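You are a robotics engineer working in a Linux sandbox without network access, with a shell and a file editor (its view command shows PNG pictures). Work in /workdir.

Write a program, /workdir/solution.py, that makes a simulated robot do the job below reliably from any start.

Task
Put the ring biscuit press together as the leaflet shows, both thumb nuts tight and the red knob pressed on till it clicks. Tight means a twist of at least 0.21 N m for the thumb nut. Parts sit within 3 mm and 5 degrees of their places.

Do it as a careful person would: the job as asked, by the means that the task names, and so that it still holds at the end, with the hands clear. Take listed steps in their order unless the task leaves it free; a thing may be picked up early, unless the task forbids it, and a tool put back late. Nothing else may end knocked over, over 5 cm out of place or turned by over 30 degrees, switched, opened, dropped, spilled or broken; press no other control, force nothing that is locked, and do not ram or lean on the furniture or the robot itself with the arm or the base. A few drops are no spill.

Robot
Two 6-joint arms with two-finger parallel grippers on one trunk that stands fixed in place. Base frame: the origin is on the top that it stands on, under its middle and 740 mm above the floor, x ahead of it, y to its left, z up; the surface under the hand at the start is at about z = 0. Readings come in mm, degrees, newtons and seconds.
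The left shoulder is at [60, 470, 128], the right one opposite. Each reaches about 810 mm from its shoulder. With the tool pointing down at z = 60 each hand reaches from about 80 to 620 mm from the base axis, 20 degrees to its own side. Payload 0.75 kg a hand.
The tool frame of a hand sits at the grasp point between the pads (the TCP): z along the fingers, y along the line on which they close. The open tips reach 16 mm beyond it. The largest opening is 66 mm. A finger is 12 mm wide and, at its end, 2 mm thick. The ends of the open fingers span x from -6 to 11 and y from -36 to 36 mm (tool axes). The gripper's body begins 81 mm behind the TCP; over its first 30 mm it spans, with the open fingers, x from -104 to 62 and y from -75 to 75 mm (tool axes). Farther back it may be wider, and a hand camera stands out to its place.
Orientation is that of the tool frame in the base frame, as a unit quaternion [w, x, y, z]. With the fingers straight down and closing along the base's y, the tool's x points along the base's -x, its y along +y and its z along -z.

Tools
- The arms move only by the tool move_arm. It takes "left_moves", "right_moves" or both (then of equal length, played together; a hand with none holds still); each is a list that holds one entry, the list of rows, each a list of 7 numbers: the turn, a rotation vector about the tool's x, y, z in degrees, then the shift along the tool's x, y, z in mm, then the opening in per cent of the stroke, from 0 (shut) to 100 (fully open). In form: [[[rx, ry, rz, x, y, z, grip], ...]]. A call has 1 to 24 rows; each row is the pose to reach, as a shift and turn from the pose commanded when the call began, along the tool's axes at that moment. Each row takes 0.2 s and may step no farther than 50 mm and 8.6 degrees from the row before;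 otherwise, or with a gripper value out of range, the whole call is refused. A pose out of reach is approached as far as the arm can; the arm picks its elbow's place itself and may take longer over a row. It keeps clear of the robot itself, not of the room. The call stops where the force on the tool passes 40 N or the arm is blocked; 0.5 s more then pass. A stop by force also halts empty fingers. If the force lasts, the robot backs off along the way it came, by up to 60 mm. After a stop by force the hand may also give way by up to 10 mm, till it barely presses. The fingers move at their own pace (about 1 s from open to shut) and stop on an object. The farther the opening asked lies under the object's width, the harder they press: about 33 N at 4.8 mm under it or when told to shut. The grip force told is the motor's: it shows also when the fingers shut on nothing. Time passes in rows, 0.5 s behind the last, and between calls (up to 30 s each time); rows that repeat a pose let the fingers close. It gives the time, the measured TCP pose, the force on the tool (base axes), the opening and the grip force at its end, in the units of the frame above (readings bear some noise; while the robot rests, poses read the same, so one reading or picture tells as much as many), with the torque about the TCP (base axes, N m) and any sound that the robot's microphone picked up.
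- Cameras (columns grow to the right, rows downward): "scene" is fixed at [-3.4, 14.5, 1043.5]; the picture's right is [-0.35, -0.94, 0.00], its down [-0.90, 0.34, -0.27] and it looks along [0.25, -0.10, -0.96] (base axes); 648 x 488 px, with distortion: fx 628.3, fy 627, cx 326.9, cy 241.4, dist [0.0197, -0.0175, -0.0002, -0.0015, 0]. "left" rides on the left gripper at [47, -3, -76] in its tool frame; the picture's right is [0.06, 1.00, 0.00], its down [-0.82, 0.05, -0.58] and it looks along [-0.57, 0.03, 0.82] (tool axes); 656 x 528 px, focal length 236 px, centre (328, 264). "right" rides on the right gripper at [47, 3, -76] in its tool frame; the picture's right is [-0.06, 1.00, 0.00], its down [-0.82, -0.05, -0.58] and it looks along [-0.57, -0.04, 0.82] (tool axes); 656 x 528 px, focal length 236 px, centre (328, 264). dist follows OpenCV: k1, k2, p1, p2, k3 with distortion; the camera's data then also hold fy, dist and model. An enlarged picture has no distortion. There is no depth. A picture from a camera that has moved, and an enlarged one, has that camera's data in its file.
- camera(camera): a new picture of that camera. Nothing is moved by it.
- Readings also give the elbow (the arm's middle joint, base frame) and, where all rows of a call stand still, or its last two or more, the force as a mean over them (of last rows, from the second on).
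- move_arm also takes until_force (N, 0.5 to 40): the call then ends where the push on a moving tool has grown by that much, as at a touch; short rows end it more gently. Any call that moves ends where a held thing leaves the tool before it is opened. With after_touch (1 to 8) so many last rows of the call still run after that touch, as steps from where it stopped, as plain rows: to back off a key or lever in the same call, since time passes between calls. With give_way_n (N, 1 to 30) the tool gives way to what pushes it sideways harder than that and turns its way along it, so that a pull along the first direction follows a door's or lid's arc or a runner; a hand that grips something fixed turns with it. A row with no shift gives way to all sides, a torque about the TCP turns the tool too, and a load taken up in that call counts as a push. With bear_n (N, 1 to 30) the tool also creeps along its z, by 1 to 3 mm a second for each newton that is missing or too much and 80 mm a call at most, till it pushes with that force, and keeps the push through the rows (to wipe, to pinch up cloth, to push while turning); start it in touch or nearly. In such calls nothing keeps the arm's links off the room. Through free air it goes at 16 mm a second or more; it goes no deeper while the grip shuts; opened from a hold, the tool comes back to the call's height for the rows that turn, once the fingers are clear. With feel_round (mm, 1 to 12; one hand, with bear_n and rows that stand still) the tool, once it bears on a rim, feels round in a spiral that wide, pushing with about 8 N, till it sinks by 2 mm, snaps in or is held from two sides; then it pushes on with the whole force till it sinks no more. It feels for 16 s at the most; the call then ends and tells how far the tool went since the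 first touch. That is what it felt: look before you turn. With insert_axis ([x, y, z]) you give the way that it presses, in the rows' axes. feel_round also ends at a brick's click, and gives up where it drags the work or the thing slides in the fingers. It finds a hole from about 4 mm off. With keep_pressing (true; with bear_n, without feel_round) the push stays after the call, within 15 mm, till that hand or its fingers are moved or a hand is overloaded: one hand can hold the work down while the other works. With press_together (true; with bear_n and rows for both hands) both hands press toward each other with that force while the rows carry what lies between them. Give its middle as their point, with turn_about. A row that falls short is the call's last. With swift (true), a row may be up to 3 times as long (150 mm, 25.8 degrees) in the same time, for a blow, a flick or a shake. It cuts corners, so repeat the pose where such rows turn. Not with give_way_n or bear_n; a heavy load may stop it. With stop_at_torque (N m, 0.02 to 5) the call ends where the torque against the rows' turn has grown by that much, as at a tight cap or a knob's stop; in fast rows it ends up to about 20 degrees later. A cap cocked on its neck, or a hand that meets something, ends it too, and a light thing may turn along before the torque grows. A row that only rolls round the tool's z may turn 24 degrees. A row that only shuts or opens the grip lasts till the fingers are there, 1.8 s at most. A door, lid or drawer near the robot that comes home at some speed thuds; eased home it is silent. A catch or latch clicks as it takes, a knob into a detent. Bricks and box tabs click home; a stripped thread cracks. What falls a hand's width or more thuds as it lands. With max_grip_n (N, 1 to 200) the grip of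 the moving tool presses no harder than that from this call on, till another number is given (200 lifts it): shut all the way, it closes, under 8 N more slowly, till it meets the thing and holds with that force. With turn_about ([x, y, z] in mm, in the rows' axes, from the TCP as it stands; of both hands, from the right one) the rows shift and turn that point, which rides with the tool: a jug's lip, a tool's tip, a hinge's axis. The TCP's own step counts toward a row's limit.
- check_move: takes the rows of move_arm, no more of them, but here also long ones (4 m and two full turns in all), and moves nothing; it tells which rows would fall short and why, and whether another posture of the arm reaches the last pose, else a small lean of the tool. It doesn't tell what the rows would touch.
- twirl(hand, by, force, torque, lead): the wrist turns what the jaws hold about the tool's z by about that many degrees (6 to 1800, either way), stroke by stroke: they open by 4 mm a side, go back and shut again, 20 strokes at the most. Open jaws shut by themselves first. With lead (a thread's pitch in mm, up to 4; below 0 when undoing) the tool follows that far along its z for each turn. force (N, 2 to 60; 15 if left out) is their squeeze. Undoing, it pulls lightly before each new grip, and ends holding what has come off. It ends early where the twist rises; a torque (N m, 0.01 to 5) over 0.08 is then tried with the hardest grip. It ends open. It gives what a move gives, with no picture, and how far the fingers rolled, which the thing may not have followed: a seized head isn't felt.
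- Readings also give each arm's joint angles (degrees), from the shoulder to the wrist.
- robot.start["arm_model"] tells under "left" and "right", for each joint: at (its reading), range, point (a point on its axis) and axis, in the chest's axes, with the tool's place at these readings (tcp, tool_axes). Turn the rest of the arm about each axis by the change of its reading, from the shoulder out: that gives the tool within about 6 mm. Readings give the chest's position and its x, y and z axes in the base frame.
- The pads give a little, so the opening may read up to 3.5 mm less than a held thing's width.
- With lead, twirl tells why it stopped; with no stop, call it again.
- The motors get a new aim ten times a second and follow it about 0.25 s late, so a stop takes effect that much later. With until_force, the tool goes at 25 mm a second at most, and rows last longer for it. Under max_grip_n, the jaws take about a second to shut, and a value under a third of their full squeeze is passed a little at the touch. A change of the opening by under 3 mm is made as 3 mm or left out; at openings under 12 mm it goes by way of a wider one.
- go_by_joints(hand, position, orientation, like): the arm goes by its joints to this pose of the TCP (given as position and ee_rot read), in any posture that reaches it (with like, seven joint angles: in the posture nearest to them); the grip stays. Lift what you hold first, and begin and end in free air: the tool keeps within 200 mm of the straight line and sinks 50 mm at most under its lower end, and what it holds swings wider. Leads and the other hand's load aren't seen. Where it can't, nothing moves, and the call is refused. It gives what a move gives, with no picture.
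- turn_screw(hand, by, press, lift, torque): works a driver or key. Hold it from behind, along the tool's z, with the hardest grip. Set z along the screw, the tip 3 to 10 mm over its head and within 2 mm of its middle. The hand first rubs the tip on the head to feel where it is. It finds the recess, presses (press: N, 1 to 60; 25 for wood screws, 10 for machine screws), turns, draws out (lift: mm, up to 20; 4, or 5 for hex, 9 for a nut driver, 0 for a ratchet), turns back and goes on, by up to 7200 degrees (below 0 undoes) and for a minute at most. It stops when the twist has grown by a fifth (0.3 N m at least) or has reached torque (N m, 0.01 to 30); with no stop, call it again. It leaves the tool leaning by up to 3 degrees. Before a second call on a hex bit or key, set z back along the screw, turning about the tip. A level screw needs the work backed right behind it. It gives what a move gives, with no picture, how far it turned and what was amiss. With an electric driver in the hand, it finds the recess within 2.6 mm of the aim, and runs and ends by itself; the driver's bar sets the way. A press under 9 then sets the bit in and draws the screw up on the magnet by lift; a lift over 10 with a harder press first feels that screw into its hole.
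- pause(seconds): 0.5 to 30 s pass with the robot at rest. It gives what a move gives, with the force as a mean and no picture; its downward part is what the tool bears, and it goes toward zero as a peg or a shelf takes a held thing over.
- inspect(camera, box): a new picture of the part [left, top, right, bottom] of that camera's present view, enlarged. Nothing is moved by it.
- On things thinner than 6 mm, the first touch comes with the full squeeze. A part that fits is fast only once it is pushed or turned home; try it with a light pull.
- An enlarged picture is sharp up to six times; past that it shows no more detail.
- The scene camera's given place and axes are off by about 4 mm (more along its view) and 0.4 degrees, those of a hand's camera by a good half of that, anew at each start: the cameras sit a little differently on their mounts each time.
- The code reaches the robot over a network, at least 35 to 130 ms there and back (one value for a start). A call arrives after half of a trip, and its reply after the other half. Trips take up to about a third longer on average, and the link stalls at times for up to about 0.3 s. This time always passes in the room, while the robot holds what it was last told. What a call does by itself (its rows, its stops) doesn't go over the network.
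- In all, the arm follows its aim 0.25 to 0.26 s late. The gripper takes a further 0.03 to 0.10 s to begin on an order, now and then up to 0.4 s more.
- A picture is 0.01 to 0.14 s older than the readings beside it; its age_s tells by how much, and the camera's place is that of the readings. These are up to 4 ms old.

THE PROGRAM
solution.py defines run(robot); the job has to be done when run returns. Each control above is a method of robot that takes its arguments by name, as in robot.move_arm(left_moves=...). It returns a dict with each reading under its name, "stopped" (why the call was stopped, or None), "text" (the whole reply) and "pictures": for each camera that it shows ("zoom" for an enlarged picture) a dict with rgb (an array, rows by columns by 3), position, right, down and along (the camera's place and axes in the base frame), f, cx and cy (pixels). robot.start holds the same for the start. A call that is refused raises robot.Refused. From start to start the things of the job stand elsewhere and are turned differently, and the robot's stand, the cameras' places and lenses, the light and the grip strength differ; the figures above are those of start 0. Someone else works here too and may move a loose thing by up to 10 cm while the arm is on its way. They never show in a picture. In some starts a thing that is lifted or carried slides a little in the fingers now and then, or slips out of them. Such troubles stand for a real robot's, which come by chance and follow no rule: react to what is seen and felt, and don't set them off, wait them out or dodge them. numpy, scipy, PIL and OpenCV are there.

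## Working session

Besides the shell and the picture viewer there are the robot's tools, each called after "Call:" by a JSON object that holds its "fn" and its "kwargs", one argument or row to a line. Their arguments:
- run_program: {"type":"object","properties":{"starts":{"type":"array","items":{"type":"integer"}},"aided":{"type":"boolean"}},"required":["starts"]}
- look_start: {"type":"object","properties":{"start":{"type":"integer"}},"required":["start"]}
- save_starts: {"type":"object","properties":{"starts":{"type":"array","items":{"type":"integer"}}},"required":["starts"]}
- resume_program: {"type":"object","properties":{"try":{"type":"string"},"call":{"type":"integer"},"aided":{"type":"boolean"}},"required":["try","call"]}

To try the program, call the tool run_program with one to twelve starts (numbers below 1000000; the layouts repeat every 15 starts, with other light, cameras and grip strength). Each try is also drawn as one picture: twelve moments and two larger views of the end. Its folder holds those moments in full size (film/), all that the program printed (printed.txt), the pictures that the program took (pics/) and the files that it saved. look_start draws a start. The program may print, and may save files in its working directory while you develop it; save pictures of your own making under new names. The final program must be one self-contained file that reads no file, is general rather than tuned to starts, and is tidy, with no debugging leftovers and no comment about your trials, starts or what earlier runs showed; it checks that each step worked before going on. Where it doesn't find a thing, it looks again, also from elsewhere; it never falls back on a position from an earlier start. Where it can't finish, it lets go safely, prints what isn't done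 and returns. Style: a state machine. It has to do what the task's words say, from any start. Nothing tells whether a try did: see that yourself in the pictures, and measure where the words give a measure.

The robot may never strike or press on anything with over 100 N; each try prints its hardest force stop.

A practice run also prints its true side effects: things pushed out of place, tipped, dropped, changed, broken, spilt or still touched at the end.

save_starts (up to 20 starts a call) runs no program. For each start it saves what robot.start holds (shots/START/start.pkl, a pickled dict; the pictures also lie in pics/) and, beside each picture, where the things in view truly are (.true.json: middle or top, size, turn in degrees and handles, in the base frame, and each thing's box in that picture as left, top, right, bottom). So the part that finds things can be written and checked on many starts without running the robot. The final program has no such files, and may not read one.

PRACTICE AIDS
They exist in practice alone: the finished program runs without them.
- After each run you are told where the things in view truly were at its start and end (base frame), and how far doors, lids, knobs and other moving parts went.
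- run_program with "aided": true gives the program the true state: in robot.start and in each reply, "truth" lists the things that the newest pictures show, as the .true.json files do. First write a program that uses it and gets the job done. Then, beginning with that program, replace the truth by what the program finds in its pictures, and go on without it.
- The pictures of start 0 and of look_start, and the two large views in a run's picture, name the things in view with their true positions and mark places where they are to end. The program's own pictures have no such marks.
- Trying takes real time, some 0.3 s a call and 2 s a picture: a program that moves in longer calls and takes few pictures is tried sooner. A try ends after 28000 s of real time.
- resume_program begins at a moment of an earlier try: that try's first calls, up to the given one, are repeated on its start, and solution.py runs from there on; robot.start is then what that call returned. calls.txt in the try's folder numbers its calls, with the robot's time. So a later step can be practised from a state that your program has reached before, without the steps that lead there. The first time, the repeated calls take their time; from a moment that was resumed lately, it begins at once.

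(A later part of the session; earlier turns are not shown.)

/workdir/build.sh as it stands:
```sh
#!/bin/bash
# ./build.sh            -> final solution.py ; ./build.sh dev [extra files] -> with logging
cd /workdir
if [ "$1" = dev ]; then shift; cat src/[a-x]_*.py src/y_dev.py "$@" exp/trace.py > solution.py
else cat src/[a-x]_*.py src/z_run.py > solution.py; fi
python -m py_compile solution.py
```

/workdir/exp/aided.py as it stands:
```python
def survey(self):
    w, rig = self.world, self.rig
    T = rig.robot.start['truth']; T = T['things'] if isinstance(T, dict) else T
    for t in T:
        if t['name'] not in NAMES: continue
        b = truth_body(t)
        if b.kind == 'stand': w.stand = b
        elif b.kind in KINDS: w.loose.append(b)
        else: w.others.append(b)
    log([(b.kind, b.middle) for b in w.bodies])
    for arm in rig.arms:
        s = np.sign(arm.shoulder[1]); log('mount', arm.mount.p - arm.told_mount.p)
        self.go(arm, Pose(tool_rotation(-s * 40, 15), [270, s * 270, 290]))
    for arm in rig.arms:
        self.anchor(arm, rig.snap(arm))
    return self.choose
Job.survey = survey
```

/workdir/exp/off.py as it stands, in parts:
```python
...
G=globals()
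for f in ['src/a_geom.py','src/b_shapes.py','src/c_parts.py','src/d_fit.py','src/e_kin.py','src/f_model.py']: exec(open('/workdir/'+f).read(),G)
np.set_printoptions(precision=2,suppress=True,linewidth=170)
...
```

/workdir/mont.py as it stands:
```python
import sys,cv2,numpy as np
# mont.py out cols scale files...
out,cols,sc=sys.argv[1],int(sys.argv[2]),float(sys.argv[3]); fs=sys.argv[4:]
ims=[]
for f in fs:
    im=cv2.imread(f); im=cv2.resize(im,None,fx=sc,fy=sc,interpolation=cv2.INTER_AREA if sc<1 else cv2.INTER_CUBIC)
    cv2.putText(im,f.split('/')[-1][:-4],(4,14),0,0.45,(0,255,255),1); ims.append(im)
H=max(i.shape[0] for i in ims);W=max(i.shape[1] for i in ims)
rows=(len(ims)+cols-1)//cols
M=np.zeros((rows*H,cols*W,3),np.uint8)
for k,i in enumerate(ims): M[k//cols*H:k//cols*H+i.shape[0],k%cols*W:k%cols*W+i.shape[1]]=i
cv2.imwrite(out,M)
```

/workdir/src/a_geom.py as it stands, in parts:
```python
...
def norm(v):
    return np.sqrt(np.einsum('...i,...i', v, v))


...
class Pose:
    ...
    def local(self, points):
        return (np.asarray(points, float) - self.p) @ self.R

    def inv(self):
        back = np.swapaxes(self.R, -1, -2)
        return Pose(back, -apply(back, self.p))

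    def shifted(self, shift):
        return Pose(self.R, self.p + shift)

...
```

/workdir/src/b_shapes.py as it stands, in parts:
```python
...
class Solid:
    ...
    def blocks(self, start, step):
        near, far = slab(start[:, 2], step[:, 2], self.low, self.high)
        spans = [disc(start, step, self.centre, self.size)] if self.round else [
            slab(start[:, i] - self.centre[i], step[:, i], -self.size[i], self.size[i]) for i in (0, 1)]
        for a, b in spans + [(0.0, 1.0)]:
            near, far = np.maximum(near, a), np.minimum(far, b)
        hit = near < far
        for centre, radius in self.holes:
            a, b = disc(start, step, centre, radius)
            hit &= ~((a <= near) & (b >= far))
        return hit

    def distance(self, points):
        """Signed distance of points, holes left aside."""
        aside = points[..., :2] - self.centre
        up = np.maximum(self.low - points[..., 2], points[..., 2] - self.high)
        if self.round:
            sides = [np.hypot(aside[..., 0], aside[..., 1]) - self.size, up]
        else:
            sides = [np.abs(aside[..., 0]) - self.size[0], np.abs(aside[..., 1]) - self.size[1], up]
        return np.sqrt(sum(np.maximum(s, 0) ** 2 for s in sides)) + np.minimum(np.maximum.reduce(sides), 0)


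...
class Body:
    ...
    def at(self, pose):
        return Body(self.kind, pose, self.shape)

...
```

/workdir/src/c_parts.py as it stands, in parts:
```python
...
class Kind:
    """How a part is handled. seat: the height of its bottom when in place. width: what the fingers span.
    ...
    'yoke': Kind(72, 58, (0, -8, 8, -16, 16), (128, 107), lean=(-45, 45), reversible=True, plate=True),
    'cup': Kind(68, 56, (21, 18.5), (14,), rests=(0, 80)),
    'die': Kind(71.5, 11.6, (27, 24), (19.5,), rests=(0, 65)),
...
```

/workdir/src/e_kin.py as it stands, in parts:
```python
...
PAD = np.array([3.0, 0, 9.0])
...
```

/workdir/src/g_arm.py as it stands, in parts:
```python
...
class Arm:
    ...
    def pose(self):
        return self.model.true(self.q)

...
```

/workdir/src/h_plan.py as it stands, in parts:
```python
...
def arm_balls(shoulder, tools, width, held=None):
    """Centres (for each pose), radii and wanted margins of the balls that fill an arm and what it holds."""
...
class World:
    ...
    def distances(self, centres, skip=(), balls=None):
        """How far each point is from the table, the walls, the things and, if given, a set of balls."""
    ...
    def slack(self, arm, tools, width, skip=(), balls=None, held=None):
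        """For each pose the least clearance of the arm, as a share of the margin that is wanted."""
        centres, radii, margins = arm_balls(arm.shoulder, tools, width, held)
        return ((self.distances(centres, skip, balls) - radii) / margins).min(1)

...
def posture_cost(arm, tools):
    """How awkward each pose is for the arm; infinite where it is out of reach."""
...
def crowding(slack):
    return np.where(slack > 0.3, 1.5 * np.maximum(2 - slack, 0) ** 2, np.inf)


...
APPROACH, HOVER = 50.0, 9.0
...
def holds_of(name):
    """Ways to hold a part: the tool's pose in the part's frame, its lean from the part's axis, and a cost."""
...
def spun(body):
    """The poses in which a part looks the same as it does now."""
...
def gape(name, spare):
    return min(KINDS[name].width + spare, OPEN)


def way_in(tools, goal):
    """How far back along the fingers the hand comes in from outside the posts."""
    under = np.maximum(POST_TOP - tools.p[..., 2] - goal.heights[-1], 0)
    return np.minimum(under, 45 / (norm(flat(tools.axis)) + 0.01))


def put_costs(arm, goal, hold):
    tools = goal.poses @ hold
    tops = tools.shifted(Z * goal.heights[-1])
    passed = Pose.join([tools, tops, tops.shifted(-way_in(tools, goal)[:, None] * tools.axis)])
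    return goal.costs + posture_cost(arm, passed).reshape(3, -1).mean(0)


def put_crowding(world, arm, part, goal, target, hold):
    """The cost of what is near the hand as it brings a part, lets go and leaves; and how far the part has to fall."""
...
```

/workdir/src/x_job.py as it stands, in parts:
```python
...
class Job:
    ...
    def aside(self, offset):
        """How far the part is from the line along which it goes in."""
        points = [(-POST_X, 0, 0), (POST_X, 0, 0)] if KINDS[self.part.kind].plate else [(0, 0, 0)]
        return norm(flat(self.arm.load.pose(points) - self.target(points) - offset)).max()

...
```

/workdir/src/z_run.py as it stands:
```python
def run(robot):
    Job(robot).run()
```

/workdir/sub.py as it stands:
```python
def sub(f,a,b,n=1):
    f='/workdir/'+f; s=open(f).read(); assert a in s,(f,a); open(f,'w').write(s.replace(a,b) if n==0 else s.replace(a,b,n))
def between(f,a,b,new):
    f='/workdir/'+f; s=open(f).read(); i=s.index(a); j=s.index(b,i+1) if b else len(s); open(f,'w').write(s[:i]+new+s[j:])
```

```bash
cd /workdir && cat /tmp/x.py; ./build.sh dev exp/aided.py && cat > /tmp/x.py <<'EOF'
_pg=plan_grip
def why(world,arm,tools,width,skip,held=None):
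    c,r,m=arm_balls(arm.shoulder,tools,width,held)
    s=(world.distances(c,skip)-r)/m
    i,j=np.unravel_index(np.argmin(s),s.shape)
    return 'pose %d ball %d local %s r %.1f slack %.2f at %s'%(i,j,tools[i].local(c[i,j]),r[j],s[i,j],world.stand.pose.local(c[i,j]))
def plan_grip(world,arms,part,goal,shunned=()):
    g=_pg(world,arms,part,goal,shunned)
    if g is None:
        for hold,lean,cost in holds_of(part.kind):
            if not goal.lean[0]<=lean<=goal.lean[1]: continue
            for arm in arms:
                puts=put_costs(arm,goal,hold)
                res=[put_crowding(world,arm,part,goal,goal.poses[j],hold)[0]+puts[j] for j in range(len(puts))]
                poses=spun(part); picks=poses@hold
                pc=posture_cost(arm,picks)
                pk=[pc[i]+crowding(world.slack(arm,picks[i].shifted(np.vstack([np.outer([0, 15, 30, APPROACH], -picks[i].axis), np.outer([20, APPROACH], Z)])),gape(part.kind,20),[part])).max() for i in range(len(pc))]
                print(lean,hold(PAD),arm.side,'put %.1f pick %.1f'%(min(res),min(pk)))
                if not np.isfinite(min(res)) and arm.side=='right':
                    sl=[world.slack(arm,(goal.poses[j]@hold).shifted(np.outer(goal.heights,Z)),gape(part.kind,8),[part]).min() for j in range(len(puts))]
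                    j=int(np.argmax(np.where(np.isfinite(puts),sl,-99))); tool=goal.poses[j]@hold
                    print('   ',why(world,arm,tool.shifted(np.outer(goal.heights,Z)),gape(part.kind,8),[part]))
                    backs = tool.shifted(np.outer(np.linspace(15, max(way_in(tool, goal), 45), 5), -tool.axis))
                    print('    leave',why(world,arm,backs,gape(part.kind,8),[part]))
                    print('    come',why(world,arm,backs.shifted(Z*goal.heights[-1]),gape(part.kind,8),[part],part.at(hold.inv())))
    return g
EOF
MOCKX=/tmp/x.py timeout 500 python exp/mock.py 7
```

```text
def why(world,arm,tool,width,skip):
    c,r,m=arm_balls(arm.shoulder,Pose.join([tool]),width); d=world.distances(c,skip)[0]-r; i=np.argmin(d/m)
    return '%.1f/%.1f %s'%(d[i],m[i],tool.local(c[0,i]))
def plan_grip(world,arms,part,goal,*a):
    arm=arms[1]
    for hold,lean,cost in holds_of(part.kind):
        if not 20<lean<70: continue
        P=goal.poses@hold; pc=put_costs(arm,goal,hold)
        print(lean,hold(PAD),pc[[6,18]],why(world,arm,P[6],58,[part]),put_crowding(world,arm,part,goal,P[6]),world.slack(arm,spun(part)@hold,66,[part]).max())
    raise Trouble('x')
0.0 [ 0.  0. 21.] left put inf pick inf
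0.0 [ 0.  0. 21.] right put inf pick 0.0
    pose 0 ball 110 local [ 52.  -0. -85.] r 13.0 slack -0.51 at [-49.  -0. 183.]
    leave pose 0 ball 110 local [ 52.  -0. -85.] r 13.0 slack -0.47 at [-49.  -0. 198.]
    come pose 0 ball 110 local [ 52.  -0. -85.] r 13.0 slack 1.28 at [-49.  -0. 221.]
7.5 [ 0.  0. 21.] left put inf pick inf
7.5 [ 0.  0. 21.] right put inf pick 0.0
    pose 0 ball 110 local [ 52.  -0. -85.] r 13.0 slack -0.24 at [ 58.78  15.75 175.8 ]
    leave pose 0 ball 110 local [ 52.   0. -85.] r 13.0 slack -0.06 at [ 60.67  16.26 190.67]
    come pose 0 ball 110 local [ 52.   0. -85.] r 13.0 slack 0.76 at [ 60.67  16.26 213.67]
15.0 [ 0.  0. 21.] left put inf pick inf
15.0 [ 0.  0. 21.] right put inf pick 0.0
    pose 0 ball 103 local [  29.  -14. -102.] r 5.0 slack -0.30 at [ 55.63  -0.41 189.49]
    leave pose 0 ball 103 local [  29.  -14. -102.] r 5.0 slack -0.13 at [ 59.38  -1.42 203.98]
    come pose 0 ball 110 local [ 52.   0. -85.] r 13.0 slack 0.87 at [ 72.97 -19.55 204.6 ]
22.5 [ 0.  0. 21.] left put inf pick inf
22.5 [ 0.  0. 21.] right put inf pick 0.2
    pose 0 ball 82 local [ 10.   -16.25 -93.  ] r 14.0 slack -0.56 at [ 48.16   3.92 180.56]
    leave pose 0 ball 82 local [ 10.   -16.25 -93.  ] r 14.0 slack -1.14 at [ 53.7    2.43 194.42]
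    come pose 0 ball 82 local [ 10.   -16.25 -93.  ] r 14.0 slack 0.54 at [ 53.7    2.43 217.42]
30.0 [ 0.  0. 21.] left put inf pick inf
30.0 [ 0.  0. 21.] right put inf pick 0.4
    pose 0 ball 3 local [ 7.96 33.66 15.  ] r 1.5 slack -1.97 at [ 17.95 -28.5   81.33]
    leave pose 0 ball 76 local [-10.   32.5 -93. ] r 14.0 slack -1.40 at [ 57.16  -4.52 196.82]
    come pose 0 ball 85 local [ 10.   32.5 -93. ] r 14.0 slack -0.17 at [ 72.16   4.14 209.82]
37.5 [ 0.  0. 21.] left put inf pick inf
37.5 [ 0.  0. 21.] right put inf pick 0.7
    pose 0 ball 118 local [  -8.   -0. -125.] r 30.0 slack -1.57 at [ 70.36  18.85 202.01]
    leave pose 0 ball 75 local [-10.    16.25 -93.  ] r 14.0 slack -2.09 at [ 63.04   0.07 189.74]
    come pose 4 ball 215 local [20.7  12.9  10.86] r 5.2 slack -6.10 at [ 58.57   2.33 157.45]
45.0 [ 0.  0. 21.] left put inf pick 0.8
45.0 [ 0.  0. 21.] right put inf pick 0.9
    pose 0 ball 7 local [  7.96 -33.66  15.  ] r 1.5 slack -1.69 at [-17.47  28.78  81.25]
    leave pose 4 ball 19 local [ 8.52 36.39  6.  ] r 3.1 slack -1.32 at [ 61.84  -6.32 131.59]
    come pose 4 ball 19 local [ 8.52 36.39  6.  ] r 3.1 slack -1.32 at [ 61.84  -6.32 154.59]
52.5 [ 0.  0. 21.] left put inf pick 0.4
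52.5 [ 0.  0. 21.] right put inf pick 1.1
    pose 0 ball 75 local [-10.    16.25 -93.  ] r 14.0 slack -0.73 at [ 74.73   3.2  161.41]
    leave pose 0 ball 75 local [-10.    16.25 -93.  ] r 14.0 slack 0.75 at [ 86.22   6.28 170.54]
    come pose 4 ball 177 local [26.67 13.79  9.78] r 4.0 slack -6.08 at [ 59.81   1.75 126.85]
60.0 [ 0.  0. 21.] left put inf pick 0.9
60.0 [ 0.  0. 21.] right put inf pick 1.2
    pose 0 ball 75 local [-10.    16.25 -93.  ] r 14.0 slack 0.37 at [ 83.25   5.48 151.26]
    leave pose 0 ball 75 local [-10.    16.25 -93.  ] r 14.0 slack 1.99 at [ 95.8    8.85 158.76]
    come pose 4 ball 177 local [26.57 13.79  6.68] r 4.0 slack -4.83 at [ 59.86   1.76 118.43]
67.5 [ 0.  0. 21.] left put inf pick 2.6
67.5 [ 0.  0. 21.] right put inf pick 3.1
    pose 0 ball 74 local [-10.   0. -93.] r 14.0 slack 1.03 at [ 89.26   0.   140.04]
    leave pose 0 ball 74 local [-10.   0. -93.] r 14.0 slack 2.76 at [103.12   0.   145.78]
    come pose 4 ball 203 local [21.17  3.58 -2.85] r 5.2 slack -3.13 at [ 62.41  -3.58 118.19]
75.0 [ 0.  0. 21.] left put inf pick inf
75.0 [ 0.  0. 21.] right put inf pick inf
    pose 0 ball 65 local [ 17.  50. -54.] r 13.0 slack 1.54 at [ 64.48 -50.    91.78]
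    leave pose 0 ball 68 local [ 17. -50. -54.] r 13.0 slack 1.83 at [78.97 50.   95.66]
    come pose 4 ball 203 local [19.46  3.58 -5.12] r 5.2 slack -2.86 at [ 62.43  -3.58 111.68]
82.5 [ 0.  0. 21.] left put inf pick inf
82.5 [ 0.  0. 21.] right put inf pick inf
    pose 2 ball 110 local [ 52.   0. -85.] r 13.0 slack 1.07 at [99.59  0.   75.69]
    leave pose 0 ball 68 local [ 17. -50. -54.] r 13.0 slack 1.26 at [79.16 50.   85.3 ]
    come pose 4 ball 203 local [17.48  3.58 -7.14] r 5.2 slack -2.65 at [ 62.51  -3.58 105.62]
90.0 [ 0.  0. 21.] left put inf pick inf
90.0 [ 0.  0. 21.] right put inf pick inf
    pose 2 ball 110 local [ 52.  -0. -85.] r 13.0 slack 0.67 at [94.  0. 63.]
    leave pose 0 ball 120 local [   0.   -0. -200.] r 45.0 slack 0.97 at [224.   0.  92.]
    come pose 4 ball 203 local [15.25  3.58 -8.9 ] r 5.2 slack -2.47 at [62.9  -3.58 99.75]
0.0 [ 0.   0.  18.5] left put inf pick inf
0.0 [ 0.   0.  18.5] right put inf pick 0.0
    pose 0 ball 110 local [ 52.  -0. -85.] r 13.0 slack -0.61 at [-49.   -0.  180.5]
    leave pose 0 ball 110 local [ 52.  -0. -85.] r 13.0 slack -0.48 at [-49.   -0.  195.5]
    come pose 0 ball 110 local [ 52.  -0. -85.] r 13.0 slack 1.00 at [-49.   -0.  218.5]
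7.5 [ 0.   0.  18.5] left put inf pick inf
7.5 [ 0.   0.  18.5] right put inf pick 0.0
    pose 0 ball 110 local [ 52.  -0. -85.] r 13.0 slack -0.24 at [ 58.78  15.75 173.3 ]
    leave pose 0 ball 110 local [ 52.   0. -85.] r 13.0 slack -0.06 at [ 60.67  16.26 188.17]
    come pose 0 ball 110 local [ 52.   0. -85.] r 13.0 slack 0.55 at [ 60.67  16.26 211.17]
15.0 [ 0.   0.  18.5] left put inf pick inf
15.0 [ 0.   0.  18.5] right put inf pick 0.0
    pose 0 ball 103 local [  29.  -14. -102.] r 5.0 slack -0.30 at [ 55.63  -0.41 186.99]
    leave pose 0 ball 103 local [  29.  -14. -102.] r 5.0 slack -0.44 at [ 59.38  -1.42 201.48]
    come pose 0 ball 110 local [ 52.   0. -85.] r 13.0 slack 0.77 at [ 72.97 -19.55 202.1 ]
22.5 [ 0.   0.  18.5] left put inf pick inf
22.5 [ 0.   0.  18.5] right put inf pick 0.1
    pose 0 ball 82 local [ 10.   -16.25 -93.  ] r 14.0 slack -0.58 at [ 48.16   3.92 178.06]
    leave pose 0 ball 82 local [ 10.   -16.25 -93.  ] r 14.0 slack -1.14 at [ 53.7    2.43 191.92]
    come pose 0 ball 82 local [ 10.   -16.25 -93.  ] r 14.0 slack 0.24 at [ 53.7    2.43 214.92]
30.0 [ 0.   0.  18.5] left put inf pick inf
30.0 [ 0.   0.  18.5] right put inf pick 0.4
    pose 0 ball 82 local [ 10.   -16.25 -93.  ] r 14.0 slack -2.02 at [ 59.32   0.93 171.33]
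    leave pose 0 ball 82 local [ 10.   -16.25 -93.  ] r 14.0 slack -1.64 at [ 66.57  -1.01 184.32]
    come pose 4 ball 129 local [ 25.12 -11.33  15.57] r 4.0 slack -3.18 at [ 57.48  -3.67 163.08]
37.5 [ 0.   0.  18.5] left put inf pick inf
37.5 [ 0.   0.  18.5] right put inf pick 0.7
    pose 0 ball 118 local [  -8.   -0. -125.] r 30.0 slack -1.63 at [ 70.36  18.85 199.51]
    leave pose 0 ball 75 local [-10.    16.25 -93.  ] r 14.0 slack -2.09 at [ 63.04   0.07 187.24]
    come pose 4 ball 177 local [24.14 13.79 13.89] r 4.0 slack -6.10 at [ 59.65   1.71 150.45]
45.0 [ 0.   0.  18.5] left put inf pick 0.8
45.0 [ 0.   0.  18.5] right put inf pick 0.9
    pose 0 ball 75 local [-10.    16.25 -93.  ] r 14.0 slack -1.99 at [ 64.99   0.59 167.82]
    leave pose 0 ball 75 local [-10.    16.25 -93.  ] r 14.0 slack -0.67 at [ 75.24   3.34 178.42]
    come pose 4 ball 177 local [24.59 13.79 11.09] r 4.0 slack -6.16 at [ 59.75   1.73 137.12]
52.5 [ 0.   0.  18.5] left put inf pick 0.4
52.5 [ 0.   0.  18.5] right put inf pick 1.1
    pose 0 ball 75 local [-10.    16.25 -93.  ] r 14.0 slack -0.73 at [ 74.73   3.2  158.91]
    leave pose 0 ball 75 local [-10.    16.25 -93.  ] r 14.0 slack 0.75 at [ 86.22   6.28 168.04]
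    come pose 4 ball 177 local [24.68 13.79  8.26] r 4.0 slack -5.38 at [ 59.81   1.75 126.85]
60.0 [ 0.   0.  18.5] left put inf pick 0.9
60.0 [ 0.   0.  18.5] right put inf pick 1.2
    pose 0 ball 75 local [-10.    16.25 -93.  ] r 14.0 slack 0.37 at [ 83.25   5.48 148.76]
    leave pose 0 ball 75 local [-10.    16.25 -93.  ] r 14.0 slack 1.99 at [ 95.8    8.85 156.26]
    come pose 4 ball 177 local [24.4  13.79  5.43] r 4.0 slack -4.45 at [ 59.86   1.76 118.43]
67.5 [ 0.   0.  18.5] left put inf pick 3.8
67.5 [ 0.   0.  18.5] right put inf pick 4.3
    pose 0 ball 74 local [-10.   0. -93.] r 14.0 slack 1.03 at [ 89.26   0.   137.54]
    leave pose 0 ball 65 local [ 17.  50. -54.] r 13.0 slack 2.57 at [ 77.42 -50.   103.41]
    come pose 4 ball 203 local [18.86  3.58 -3.8 ] r 5.2 slack -3.01 at [ 62.41  -3.58 118.19]
75.0 [ 0.   0.  18.5] left put inf pick inf
75.0 [ 0.   0.  18.5] right put inf pick inf
    pose 0 ball 65 local [ 17.  50. -54.] r 13.0 slack 1.40 at [ 64.48 -50.    89.28]
    leave pose 0 ball 68 local [ 17. -50. -54.] r 13.0 slack 1.64 at [78.97 50.   93.16]
    come pose 4 ball 203 local [17.05  3.58 -5.76] r 5.2 slack -2.79 at [ 62.43  -3.58 111.68]
82.5 [ 0.   0.  18.5] left put inf pick inf
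82.5 [ 0.   0.  18.5] right put inf pick inf
    pose 2 ball 110 local [ 52.   0. -85.] r 13.0 slack 1.07 at [99.59  0.   73.19]
    leave pose 0 ball 68 local [ 17. -50. -54.] r 13.0 slack 1.22 at [79.16 50.   82.8 ]
    come pose 4 ball 203 local [15.    3.58 -7.47] r 5.2 slack -2.62 at [ 62.51  -3.58 105.62]
90.0 [ 0.   0.  18.5] left put inf pick inf
90.0 [ 0.   0.  18.5] right put inf pick inf
    pose 0 ball 120 local [   0.   -0. -200.] r 45.0 slack 0.67 at [209.    0.   89.5]
    leave pose 0 ball 120 local [   0.   -0. -200.] r 45.0 slack 0.66 at [224.    0.   89.5]
    come pose 4 ball 203 local [12.75  3.58 -8.9 ] r 5.2 slack -2.47 at [62.9  -3.58 99.75]
Trouble: no way to take the cup
start 7 sim 63 pics 10 cpu 27 placed 2
```

```bash
cd /workdir && python - <<'EOF'
from sub import *
sub('src/c_parts.py',"Kind(68, 56, (21, 18.5)","Kind(68, 56, (24.5, 26)")
EOF
./build.sh dev exp/aided.py && MOCKX=/tmp/x.py timeout 550 python exp/mock.py 7 | cut -c1-150 | tail -70; grep plan /tmp/mock/log.txt
```

```text
    pose 0 ball 35 local [ 9.41 18.45 -8.  ] r 5.6 slack -1.76 at [25.07 -1.02 92.09]
    leave pose 0 ball 27 local [ 8.9  16.02 -0.  ] r 4.2 slack -1.27 at [28.3   5.65 92.59]
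    come pose 4 ball 120 local [   0.    0. -200.] r 45.0 slack 0.51 at [179.61 179.61 130.  ]
0.0 [ 0.  0. 24.] left put inf pick inf
0.0 [ 0.  0. 24.] right put inf pick 0.0
    pose 0 ball 3 local [ 7.96 11.46 15.  ] r 1.5 slack -1.47 at [-4.96 11.46 89.5 ]
    leave pose 0 ball 110 local [ 52.  -0. -85.] r 13.0 slack -0.25 at [-49.   -0.  204.5]
    come pose 0 ball 110 local [ 52.  -0. -85.] r 13.0 slack 2.69 at [-49.  -0. 233.]
7.5 [ 0.  0. 24.] left put inf pick inf
7.5 [ 0.  0. 24.] right put inf pick 0.0
    pose 0 ball 3 local [ 7.95 11.46 15.  ] r 1.5 slack -2.07 at [-7.86 -9.3  88.9 ]
    leave pose 0 ball 80 local [ 10.   -48.75 -93.  ] r 14.0 slack -0.16 at [ 53.32   5.14 210.59]
    come pose 0 ball 68 local [ 17.  -27.8 -54. ] r 13.0 slack 1.53 at [ 36.11  -6.94 199.51]
15.0 [ 0.  0. 24.] left put inf pick 0.3
15.0 [ 0.  0. 24.] right put inf pick 0.0
    pose 0 ball 3 local [ 7.95 11.46 15.  ] r 1.5 slack -2.55 at [-8.3  -8.53 88.42]
    leave pose 0 ball 80 local [ 10.   -48.75 -93.  ] r 14.0 slack -0.72 at [ 60.74  -7.71 206.7 ]
    come pose 0 ball 68 local [ 17.  -27.8 -54. ] r 13.0 slack 1.40 at [ 40.93 -15.29 195.72]
22.5 [ 0.  0. 24.] left put inf pick 0.0
22.5 [ 0.  0. 24.] right put inf pick 0.1
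    pose 0 ball 3 local [ 7.95 11.46 15.  ] r 1.5 slack -2.91 at [-8.78 -7.7  88.06]
    leave pose 0 ball 71 local [-10.   -48.75 -93.  ] r 14.0 slack -0.64 at [ 58.6   -4.   208.57]
    come pose 0 ball 69 local [ -0.  -27.8 -70. ] r 13.0 slack 1.62 at [ 40.68 -14.85 211.99]
30.0 [ 0.  0. 24.] left put inf pick 0.0
30.0 [ 0.  0. 24.] right put inf pick 0.4
    pose 0 ball 3 local [ 7.96 11.46 15.  ] r 1.5 slack -3.14 at [-9.28 -6.85 87.83]
    leave pose 0 ball 71 local [-10.   -48.75 -93.  ] r 14.0 slack 0.05 at [ 65.84 -16.54 203.32]
    come pose 0 ball 67 local [-17.  -27.8 -54. ] r 13.0 slack 1.68 at [ 34.92  -4.87 201.55]
37.5 [ 0.  0. 24.] left put inf pick 0.1
37.5 [ 0.  0. 24.] right put inf pick 0.7
    pose 0 ball 3 local [ 7.96 11.46 15.  ] r 1.5 slack -3.25 at [-9.78 -5.97 87.72]
    leave pose 0 ball 67 local [-17.  -27.8 -54. ] r 13.0 slack 1.20 at [ 39.88 -13.48 169.56]
    come pose 0 ball 67 local [-17.  -27.8 -54. ] r 13.0 slack 1.38 at [ 39.88 -13.48 198.06]
45.0 [ 0.  0. 24.] left put inf pick 0.3
45.0 [ 0.  0. 24.] right put inf pick 0.9
    pose 0 ball 3 local [ 7.96 11.46 15.  ] r 1.5 slack -3.22 at [-10.29  -5.09  87.75]
    leave pose 0 ball 67 local [-17.  -27.8 -54. ] r 13.0 slack 1.48 at [ 44.58 -21.62 164.8 ]
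    come pose 0 ball 67 local [-17.  -27.8 -54. ] r 13.0 slack 1.66 at [ 44.58 -21.62 193.3 ]
52.5 [ 0.  0. 24.] left put inf pick 0.5
52.5 [ 0.  0. 24.] right put inf pick 1.0
    pose 0 ball 3 local [ 7.96 11.46 15.  ] r 1.5 slack -3.05 at [-10.79  -4.22  87.92]
    leave pose 0 ball 67 local [-17.  -27.8 -54. ] r 13.0 slack 2.11 at [ 48.93 -29.15 158.85]
    come pose 0 ball 67 local [-17.  -27.8 -54. ] r 13.0 slack 2.29 at [ 48.93 -29.15 187.35]
60.0 [ 0.  0. 24.] left put inf pick 0.9
60.0 [ 0.  0. 24.] right put inf pick 1.2
    pose 0 ball 3 local [ 7.96 11.46 15.  ] r 1.5 slack -2.76 at [-11.28  -3.37  88.21]
    leave pose 0 ball 67 local [-17.  -27.8 -54. ] r 13.0 slack 2.89 at [ 52.85 -35.94 151.82]
    come pose 0 ball 67 local [-17.  -27.8 -54. ] r 13.0 slack 2.90 at [ 52.85 -35.94 180.32]
67.5 [ 0.  0. 24.] left put inf pick inf
67.5 [ 0.  0. 24.] right put inf pick inf
    pose 0 ball 15 local [  8.21 -12.67  11.  ] r 2.2 slack -2.62 at [11.05  6.21 89.92]
    leave pose 0 ball 3 local [ 7.96 11.46 15.  ] r 1.5 slack 1.90 at [ -4.82 -14.57  94.37]
    come pose 0 ball 60 local [-17.67 -27.04 -44.  ] r 9.9 slack 3.66 at [ 50.87 -34.04 169.12]
75.0 [ 0.  0. 24.] left put inf pick inf
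75.0 [ 0.  0. 24.] right put inf pick inf
    pose 0 ball 15 local [  8.21 -12.67  11.  ] r 2.2 slack -2.65 at [10.68  6.84 89.95]
    leave pose 0 ball 19 local [ 8.53 14.19  6.  ] r 3.1 slack 0.54 at [ -2.88 -23.39  94.82]
    come pose 0 ball 52 local [-13.16 -25.14 -30.  ] r 9.6 slack 4.14 at [ 45.76 -28.98 153.59]
82.5 [ 0.  0. 24.] left put inf pick inf
82.5 [ 0.  0. 24.] right put inf pick inf
    pose 0 ball 15 local [  8.21 -12.67  11.  ] r 2.2 slack -2.77 at [10.32  7.46 90.08]
    leave pose 0 ball 19 local [ 8.53 14.19  6.  ] r 3.1 slack -1.28 at [ -3.01 -23.18  92.37]
    come pose 0 ball 142 local [26.7  -0.   -4.02] r 4.0 slack 4.25 at [ 15.44 -26.74 104.16]
90.0 [ 0.  0. 24.] left put inf pick inf
90.0 [ 0.  0. 24.] right put inf pick inf
    pose 0 ball 11 local [ 8.21 12.67 11.  ] r 2.2 slack -2.90 at [-11.97  -4.6   90.29]
    leave pose 1 ball 11 local [ 8.21 12.67 11.  ] r 2.2 slack -2.90 at [ -0.72 -24.09  90.29]
    come pose 0 ball 142 local [24.8 -0.  -7. ] r 4.0 slack 3.05 at [ 15.5  -26.85 102.2 ]
Trouble: no way to take the die
start 7 sim 92 pics 14 cpu 39 placed 3
[4 6s 3]   plan dish right cost 2.0 fall 0 pad [ 0.  0. 17.] lean 52 pick q [ 83.  26. 110. -48.  77. 139.] put q [ 80.  41.  79. -60.  64. 109.] at [313.  26.  16.]
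[21 29s 7]   plan yoke left cost 4.9 fall 34 pad [-0.    0.    9.53] lean 8 pick q [-43. -10. 144.   3.  53.  15.] put q [ -59.   28.   76.   -4.   69. -148.] at [313.  26.  72.]
[43 63s 11]   plan cup right cost 1.8 fall 0 pad [ 0.  0. 26.] lean 45 pick q [ 80.  -0. 144. -66.  50. 131.] put q [ 78.  35.  74. -48.  68.  94.] at [313.  26.  68.]
```

```bash
cd /workdir && python - <<'EOF'
from sub import *
sub('src/b_shapes.py','''        """Signed distance of points, holes left aside."""
''','''        """Signed distance of points."""
''')
sub('src/b_shapes.py','''        return np.sqrt(sum(np.maximum(s, 0) ** 2 for s in sides)) + np.minimum(np.maximum.reduce(sides), 0)
''','''        for centre, radius in self.holes:
            sides[0] = np.maximum(sides[0], radius - norm(points[..., :2] - centre))
        return np.sqrt(sum(np.maximum(s, 0) ** 2 for s in sides)) + np.minimum(np.maximum.reduce(sides), 0)
''')
EOF
./build.sh dev exp/aided.py && MOCKX=/tmp/x.py timeout 550 python exp/mock.py 7 | cut -c1-150 | tail -50; grep plan /tmp/mock/log.txt
```

```text
start 7 sim 330 pics 50 cpu 44 placed 12
[4 6s 5]   plan dish right cost 2.0 fall 0 pad [ 0.  0. 17.] lean 52 pick q [ 83.  26. 110. -48.  77. 139.] put q [ 80.  41.  79. -60.  64. 109.] at [313.  26.  16.]
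[21 29s 10]   plan yoke left cost 4.9 fall 34 pad [-0.    0.    9.53] lean 8 pick q [-43. -10. 144.   3.  53.  15.] put q [ -59.   28.   76.   -4.   69. -148.] at [313.  26.  72.]
[43 63s 15]   plan cup right cost 1.8 fall 0 pad [ 0.  0. 26.] lean 45 pick q [ 80.  -0. 144. -66.  50. 131.] put q [ 78.  35.  74. -48.  68.  94.] at [313.  26.  68.]
[62 92s 19]   plan die right cost 0.4 fall 0 pad [-0.  0. 27.] lean 30 pick q [ 95.  -3. 140. -48.  31.  89.] put q [ 73.  35.  66. -30.  72.  80.] at [313.   26.   71.5]
[79 113s 22]   plan barrel right cost 0.3 fall 0 pad [ 0.  0. 66.] lean 23 pick q [ 36.   6. 115.  -4.  37.   9.] put q [ 61.  26.  71.   7.  61. -17.] at [313.  26.  76.]
[101 144s 26]   plan plunger right cost 0.2 fall 0 pad [-0.  0. 85.] lean 30 pick q [ 10. -25. 145.  35.  52. -85.] put q [63. 19. 75. -1. 56.  3.] at [313.   26.  101.5]
[119 171s 29]   plan sleeve left cost 0.1 fall 0 pad [-0.  0. 68.] lean 23 pick q [-29.  -3. 126.  -1.  35.   2.] put q [-56.   6.  99.  -1.  53.   4.] at [311.92  87.99  82.  ]
[140 199s 32]   plan sleeve left cost 0.8 fall 0 pad [-0.  0. 68.] lean 38 pick q [ -8. -10. 139. -50.  29.  77.] put q [-74.  29.  70.  36.  66. -71.] at [314.08 -35.99  82.  ]
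[161 231s 34]   plan bridge left cost 0.3 fall 0 pad [ 0.    0.   10.18] lean 15 pick q [-29.   1. 133. -20.  41.  78.] put q [-57.  22.  69.  -8.  76.  33.] at [313.  26. 167.]
[186 267s 37]   plan nut left cost 0.1 fall 0 pad [-0.  0. 12.] lean 23 pick q [-56.   6. 127.  21.  28. -43.] put q [-56.   4.  90.  -1.  63.   3.] at [311.92  87.99 195.  ]
[202 287s 39]   plan nut left cost 0.2 fall 0 pad [-0.  0. 12.] lean 23 pick q [-70.   0. 135.  29.  30. -63.] put q [-64.  27.  56.   2.  74.  -5.] at [314.08 -35.99 195.  ]
[218 307s 41]   plan knob right cost 0.2 fall 0 pad [ 0.  0. 21.] lean 30 pick q [ 56.   5. 129. -43.  29.  76.] put q [63. 20. 65. -1. 65.  3.] at [313.  26. 215.]
[236 330s 44]   plan knob right cost 0.2 fall 0 pad [ 0.  0. 21.] lean 30 pick q [ 56.   5. 129. -43.  29.  76.] put q [63. 20. 65. -1. 65.  3.] at [313.  26. 215.]
```

Call:
{"fn": "run_program", "kwargs": {
  "starts": [7],
  "aided": true
}}

```text
start 7: the program ran to its end; ended at 43 s after 21 calls; force stops 0; side effects: press dish is still touched; picture: runs/009_start7/film.png
truly, at the start (base frame, mm): press stand middle [313.0, 26.0, 100.0], turned -89.0 degrees; catch dish middle [247.0, -160.0, 17.0], turned -90.0 degrees; wide yoke middle [207.0, 344.0, 13.0], turned -60.0 degrees; die cup middle [247.0, -240.0, 20.0], turned -90.0 degrees; ring die middle [112.0, -151.0, 15.0], turned -178.0 degrees; dough barrel middle [408.0, -226.0, 52.0], turned -72.0 degrees; plunger middle [272.0, -338.0, 72.0], turned -147.0 degrees; spacer sleeve middle [387.0, 348.0, 51.0], turned -91.0 degrees; spacer sleeve middle [386.0, 288.0, 51.0], turned -91.0 degrees; narrow bridge middle [305.0, 283.0, 14.0], turned -92.0 degrees; thumb nut middle [221.0, 177.0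, 16.0], turned 132.0 degrees; thumb nut middle [301.0, 173.0, 16.0], turned -21.0 degrees; palm knob middle [325.0, -193.0, 24.0], turned 64.0 degrees; draining board middle [307.0, -230.0, 8.0], turned -90.0 degrees; press leaflet middle [581.0, 15.0, 133.0], turned -90.0 degrees; peg board middle [310.0, 275.0, 14.0], turned -91.0 degrees
truly, at the end (base frame, mm): press stand middle [313.0, 26.0, 100.0], turned -89.0 degrees; catch dish middle [313.0, 28.0, 32.0], turned -59.0 degrees; wide yoke middle [207.0, 344.0, 13.0], turned -60.0 degrees; die cup middle [247.0, -240.0, 20.0], turned -90.0 degrees; ring die middle [112.0, -151.0, 15.0], turned -178.0 degrees; dough barrel middle [408.0, -226.0, 52.0], turned -72.0 degrees; plunger middle [272.0, -338.0, 72.0], turned -147.0 degrees; spacer sleeve middle [387.0, 348.0, 51.0], turned -91.0 degrees; spacer sleeve middle [386.0, 288.0, 51.0], turned -91.0 degrees; narrow bridge middle [305.0, 283.0, 14.0], turned -92.0 degrees; thumb nut middle [221.0, 177.0, 16.0], turned 132.0 degrees; thumb nut middle [301.0, 173.0, 16.0], turned -21.0 degrees; palm knob middle [325.0, -193.0, 24.0], turned 64.0 degrees; peg board middle [310.0, 275.0, 14.0], turned -91.0 degrees; draining board middle [307.0, -230.0, 8.0], turned -90.0 degrees; press leaflet middle [581.0, 15.0, 133.0], turned -90.0 degrees
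Trouble: the dish does not go in
```

```bash
cd /workdir && ls runs/009_start7 && cat runs/009_start7/log.txt | cut -c1-260; tail -3 runs/009_start7/moves.txt
```

```text
calls.txt
ck_004_choose.pkl
ck_012_carry.pkl
f001_survey_stand.jpg
f001_survey_stand.pkl
f002_survey_stand.jpg
f002_survey_stand.pkl
f003_reach_dish.jpg
f003_reach_dish.pkl
f004_align_dish.jpg
f004_align_dish.pkl
f004_align_stand.jpg
f004_align_stand.pkl
f005_align_stand.jpg
f005_align_stand.pkl
film
film.png
log.txt
model.pkl
moves.txt
pics
printed.txt
solution.py
[0 0s 0] STATE survey None
[0 0s 0] [('stand', array([313.,  26., 100.])), ('dish', array([ 247., -160.,   17.])), ('yoke', array([207., 344.,  13.])), ('cup', array([ 247., -240.,   20.])), ('die', array([ 112., -151.,   15.])), ('barrel', array([ 408., -226.,   52.])), ('plunger', arr
[0 0s 0] mount [-0.49  0.83  0.51]
[1 3s 4]    move l 10 to [269.56 270.37 280.53] err [0.52 2.94 0.6 ] [-0.37 -0.14  0.22] F [ 2.9 -4.   3.6] w 66.0
[1 3s 4] mount [ 0.92 -0.58  0.28]
[2 7s 8]    move r 10 to [ 269.56 -270.37  280.53] err [ 0.05 -1.91 -0.8 ] [-0.06 -0.3  -0.27] F [2.9 2.7 3.1] w 66.0
[3 7s 10]   fit f001_survey_stand ['left'] score 0.79 n 114 shift [ 5.93 -1.56 -4.11] turn [-0.17 -0.64  1.3 ] sd [1.94 2.69 3.28 1.47 1.17 0.57]
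[4 7s 14]   fit f002_survey_stand ['right'] score 0.94 n 51 shift [0.75 8.61 6.65] turn [ 0.09 -0.07  0.16] sd [3.57 5.35 5.64 3.09 2.2  0.87]
[4 7s 14] STATE choose None
[4 7s 15]   plan dish right cost 2.0 fall 0 pad [ 0.  0. 17.] lean 52 pick q [ 83.  26. 110. -48.  77. 139.] put q [ 80.  41.  79. -60.  64. 109.] at [313.  26.  16.]
[4 7s 15] STATE reach ('dish', 0)
[5 14s 20]    move l 15 to [314.31 165.13 134.2 ] err [-3.2  -2.87 -1.02] [ 0.19  0.72 -0.64] F [-0.1  0.2  2.4] w 66.0
[6 20s 26]    move r 19 to [ 212.65 -140.17   55.44] err [ 0.98 -1.45 -3.63] [-1.13 -0.22 -0.12] F [ 0.5 -1.6  1. ] w 66.0
[7 20s 28]   fit f003_reach_dish ['right'] score 0.82 n 493 shift [-5.31  3.79 -2.76] turn [ 0.83  0.17 -0.  ] sd [0.13 0.08 0.06 0.07 0.09 4.  ]
[7 20s 28] STATE grasp ('dish', 0)
[8 22s 30]    move r 2 to [ 224.58 -146.63   37.65] err [-0.06 -0.56  0.77] [-0.14 -0.35 -0.28] F [-0.8  4.5 -1.4] w 66.0
[9 24s 31]    move r 3 to [ 239.65 -155.16   24.09] err [0.04 0.16 0.19] [ 0.26 -0.03  0.13] F [-1.5  2.4  0.8] w 66.0
[10 25s 32]    move r 1 to [ 241.71 -156.32   22.24] err [0.39 0.72 1.55] [ 0.24 -0.13  0.14] F [-0.8  0.3  1.5] w 66.0
[12 29s 38]    move r 7 to [ 242.2  -155.8    73.79] err [-0.43  1.13 -4.46] [-0.9   0.03 -0.58] F [ 0.5  0.  -4. ] w 48.8
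[12 29s 38] STATE carry ('dish', 0)
[13 33s 43]    move r 10 to [313.15  26.    51.54] err [-0.14 -2.38  0.4 ] [-0.21  0.03  0.03] F [-2.1 -6.5  0.5] w 48.8
[13 33s 43] STATE align ('dish', 0)
[15 33s 47]   fit f004_align_stand ['right'] score 0.44 n 400 shift [-3.03  2.54  1.43] turn [0.58 0.27 1.99] sd [0.38 0.33 0.13 0.12 0.24 0.32]
[15 33s 48]   fit f005_align_stand ['left'] score 0.75 n 470 shift [-3.59 -2.64  5.35] turn [-0.32 -0.45 -0.49] sd [0.09 0.35 0.19 0.13 0.06 0.1 ]
[15 33s 49]   fit f004_align_dish ['right', 'left'] score 0.74 n 259 shift [ 3.81  0.04 -0.32] turn [-0.64 -0.68  0.01] sd [0.17 0.21 0.1  0.39 0.33 5.  ]
[15 33s 50]   in hand: pad [-3.65 -0.11 18.92] axis [-0.79  0.02 -0.62]
[15 33s 50] STATE insert ('dish', 0)
[16 37s 55]    move r 1 to [309.35  25.95  43.92] err [1.22 0.11 0.83] [-0.   -0.16  0.29] F [-1.8 -6.5  1.5] w 48.8
[17 38s 57]    move r 1 to [309.35  25.95  42.42] err [0.42 0.7  0.54] [ 0.1  -0.17  0.09] F [-0.4 -5.4  0.8] w 48.8
[18 40s 59]    move r 1 to [309.35  25.95  41.42] err [-0.44  0.3   0.8 ] [ 0.14  0.19 -0.01] F [ 0.3 -2.   1.3] w 48.8
[19 41s 61]    move r 1 to [309.35  25.95  40.92] err [-0.53  0.5   0.5 ] [ 0.15  0.19 -0.01] F [-1.  -4.7  1.1] w 48.8
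[20 42s 63]    move r 1 to [309.35  25.95  40.42] err [-0.24 -0.07 -1.97] [-0.22  0.19 -0.06] F [-0.7 -4.1  1.4] w 48.8
[21 43s 66]    move r 2 to [309.35  25.95  32.92] err [0.26 0.25 5.11] [-0.11 -0.34 -0.01] F [-1.6 -2.9  5.3] w 48.8
[21 43s 66] END cpu 13
19 insert {} [2] clock: 40.6 | left_position: [311.9, 167.8, 134.1] | left_ee_rot: [0.257, 0.647, 0.664, -0.274] | left_force: [-0.6, 0.0, 0.3] | left_ft_torque: [-0.01, 0.03, -0.07] | left_grip_width: 66.0 | left_grasp_force: 0.1 | left_joint angles: [32.7, -2.9, 0.0, 123.6, 53.8, 47.2, -89.8] | left_elbow: [97.1, 445.9, 430.9] | right_position: [300.4, 29.3, 50.8] | right_ee_rot: [0.433, -0.003, 0.901, 0.017] | right_force: [-1.0, -4.7, 1.1] | right_ft_torque: [-0.01, -0.02, -0.04] | right_grip_width: 48.8 | right_grasp_force: 32.9 | right_joint angles: [80.3, 39.7, 0.0, 79.3, -58.5, 63.5, 109.0] | right_elbow: [99.9, -235.8, 321.2] | right joints allow a turn about the tool's z of: [60.0, -280.0] | chest position: [-0.1, 0.0, 128.0] | chest axes: [[1.0, 0.0, 0.0], [0.0, 1.0, 0.0], [0.0, 0.0, 1.0]]
20 insert {} [2] clock: 41.6 | left_position: [312.0, 168.0, 133.9] | left_ee_rot: [0.257, 0.646, 0.665, -0.273] | left_force: [-0.9, -0.2, 0.7] | left_ft_torque: [0.02, 0.04, -0.02] | left_grip_width: 66.0 | left_grasp_force: 0.0 | left_joint angles: [32.7, -2.9, 0.0, 123.6, 53.8, 47.2, -89.8] | left_elbow: [97.1, 445.9, 430.9] | right_position: [300.7, 28.8, 47.8] | right_ee_rot: [0.433, -0.004, 0.901, 0.014] | right_force: [-0.7, -4.1, 1.4] | right_ft_torque: [0.06, 0.1, 0.09] | right_grip_width: 48.8 | right_grasp_force: 33.1 | right_joint angles: [80.3, 40.1, 0.0, 79.2, -58.6, 63.5, 109.1] | right_elbow: [100.1, -235.1, 319.0] | right joints allow a turn about the tool's z of: [60.0, -280.0] | chest position: [-0.1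, 0.0, 128.0] | chest axes: [[1.0, 0.0, 0.0], [0.0, 1.0, 0.0], [0.0, 0.0, 1.0]]
21 insert {} [3] clock: 42.9 | left_position: [312.1, 168.0, 133.9] | left_ee_rot: [0.256, 0.646, 0.664, -0.274] | left_force: [-0.2, 1.1, 0.6] | left_ft_torque: [0.0, 0.03, -0.04] | left_grip_width: 66.0 | left_grasp_force: 0.0 | left_joint angles: [32.7, -2.9, 0.0, 123.6, 53.8, 47.2, -89.8] | left_elbow: [97.1, 445.9, 430.9] | right_position: [301.1, 29.1, 47.3] | right_ee_rot: [0.437, -0.004, 0.899, 0.015] | right_force: [-1.6, -2.9, 5.3] | right_ft_torque: [-0.13, 0.0, -0.14] | right_grip_width: 48.8 | right_grasp_force: 33.3 | right_joint angles: [80.3, 40.2, 0.0, 79.3, -59.2, 63.5, 109.6] | right_elbow: [100.0, -233.9, 319.0] | right joints allow a turn about the tool's z of: [60.0, -280.0] | chest position: [-0.1, 0.0, 128.0] | chest axes: [[1.0, 0.0, 0.0], [0.0, 1.0, 0.0], [0.0, 0.0, 1.0]]
```

View /workdir/runs/009_start7/film.png

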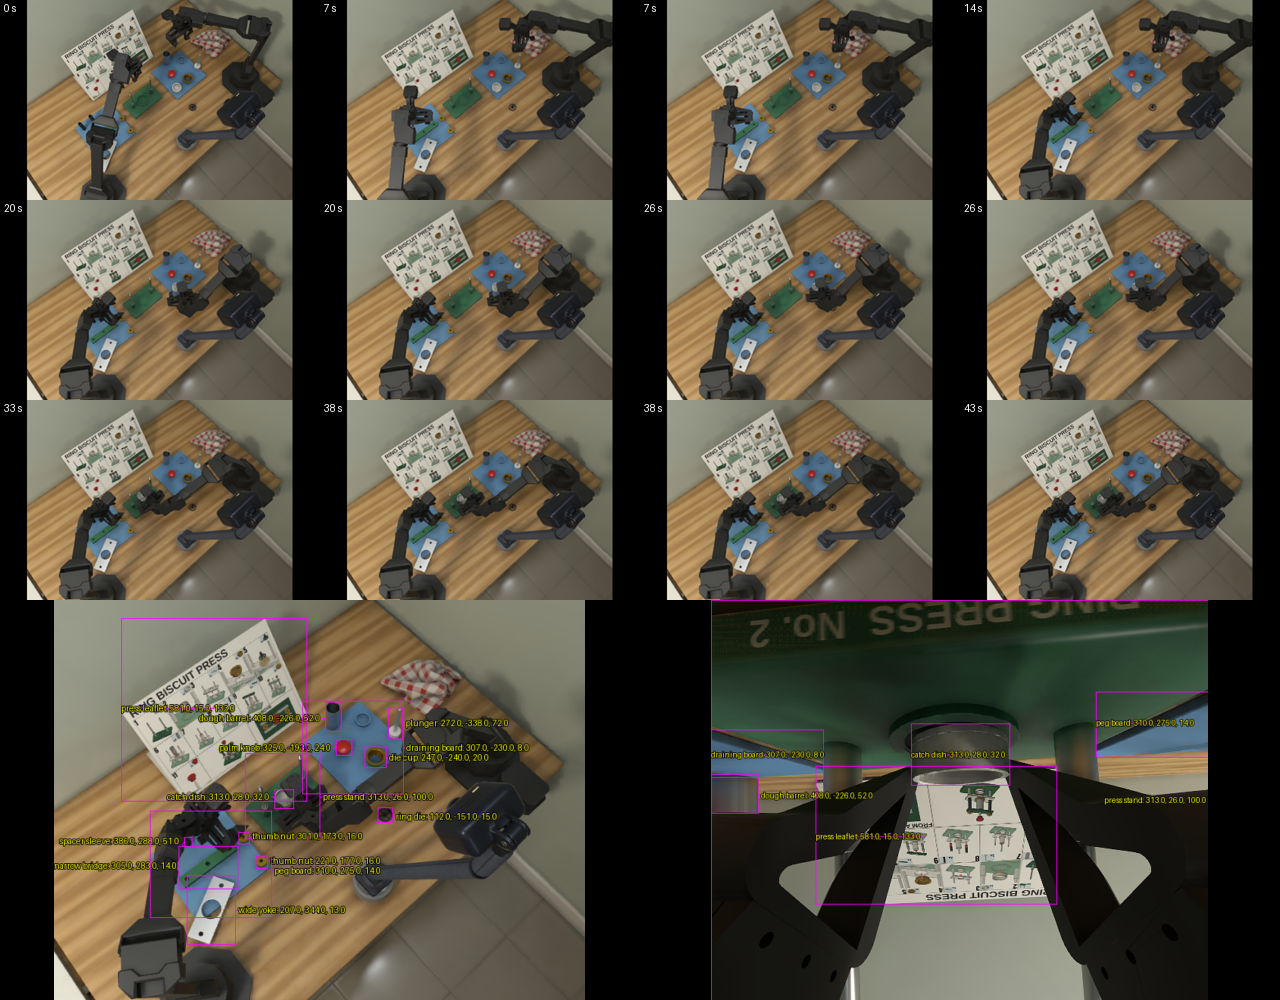

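```bash
cd /workdir/runs/009_start7 && python ../../mont.py ../../view/m.png 2 1 f003_reach_dish.jpg f004_align_stand.jpg f005_align_stand.jpg f001_survey_stand.jpg && python - <<'EOF'
import cv2
a=cv2.imread('../../view/m.png'); b=cv2.imread('f004_align_dish.jpg'); import numpy as np
print(a.shape,b.shape)
cv2.imwrite('../../view/m.png',np.vstack([a,cv2.resize(b,(a.shape[1],b.shape[0]))]))
EOF
ls film pics
```

```text
(1056, 1312, 3) (528, 1312, 3)
film:
00_0s.png
01_7s.png
02_7s.png
03_14s.png
04_20s.png
05_20s.png
06_26s.png
07_26s.png
08_33s.png
09_38s.png
10_38s.png
11_43s.png

pics:
000_left.json
000_left.png
000_right.json
000_right.png
000_scene.json
000_scene.png
004_zoom.json
004_zoom.png
005_zoom.json
005_zoom.png
010_zoom.json
010_zoom.png
019_zoom.json
019_zoom.png
020_zoom.json
020_zoom.png
```

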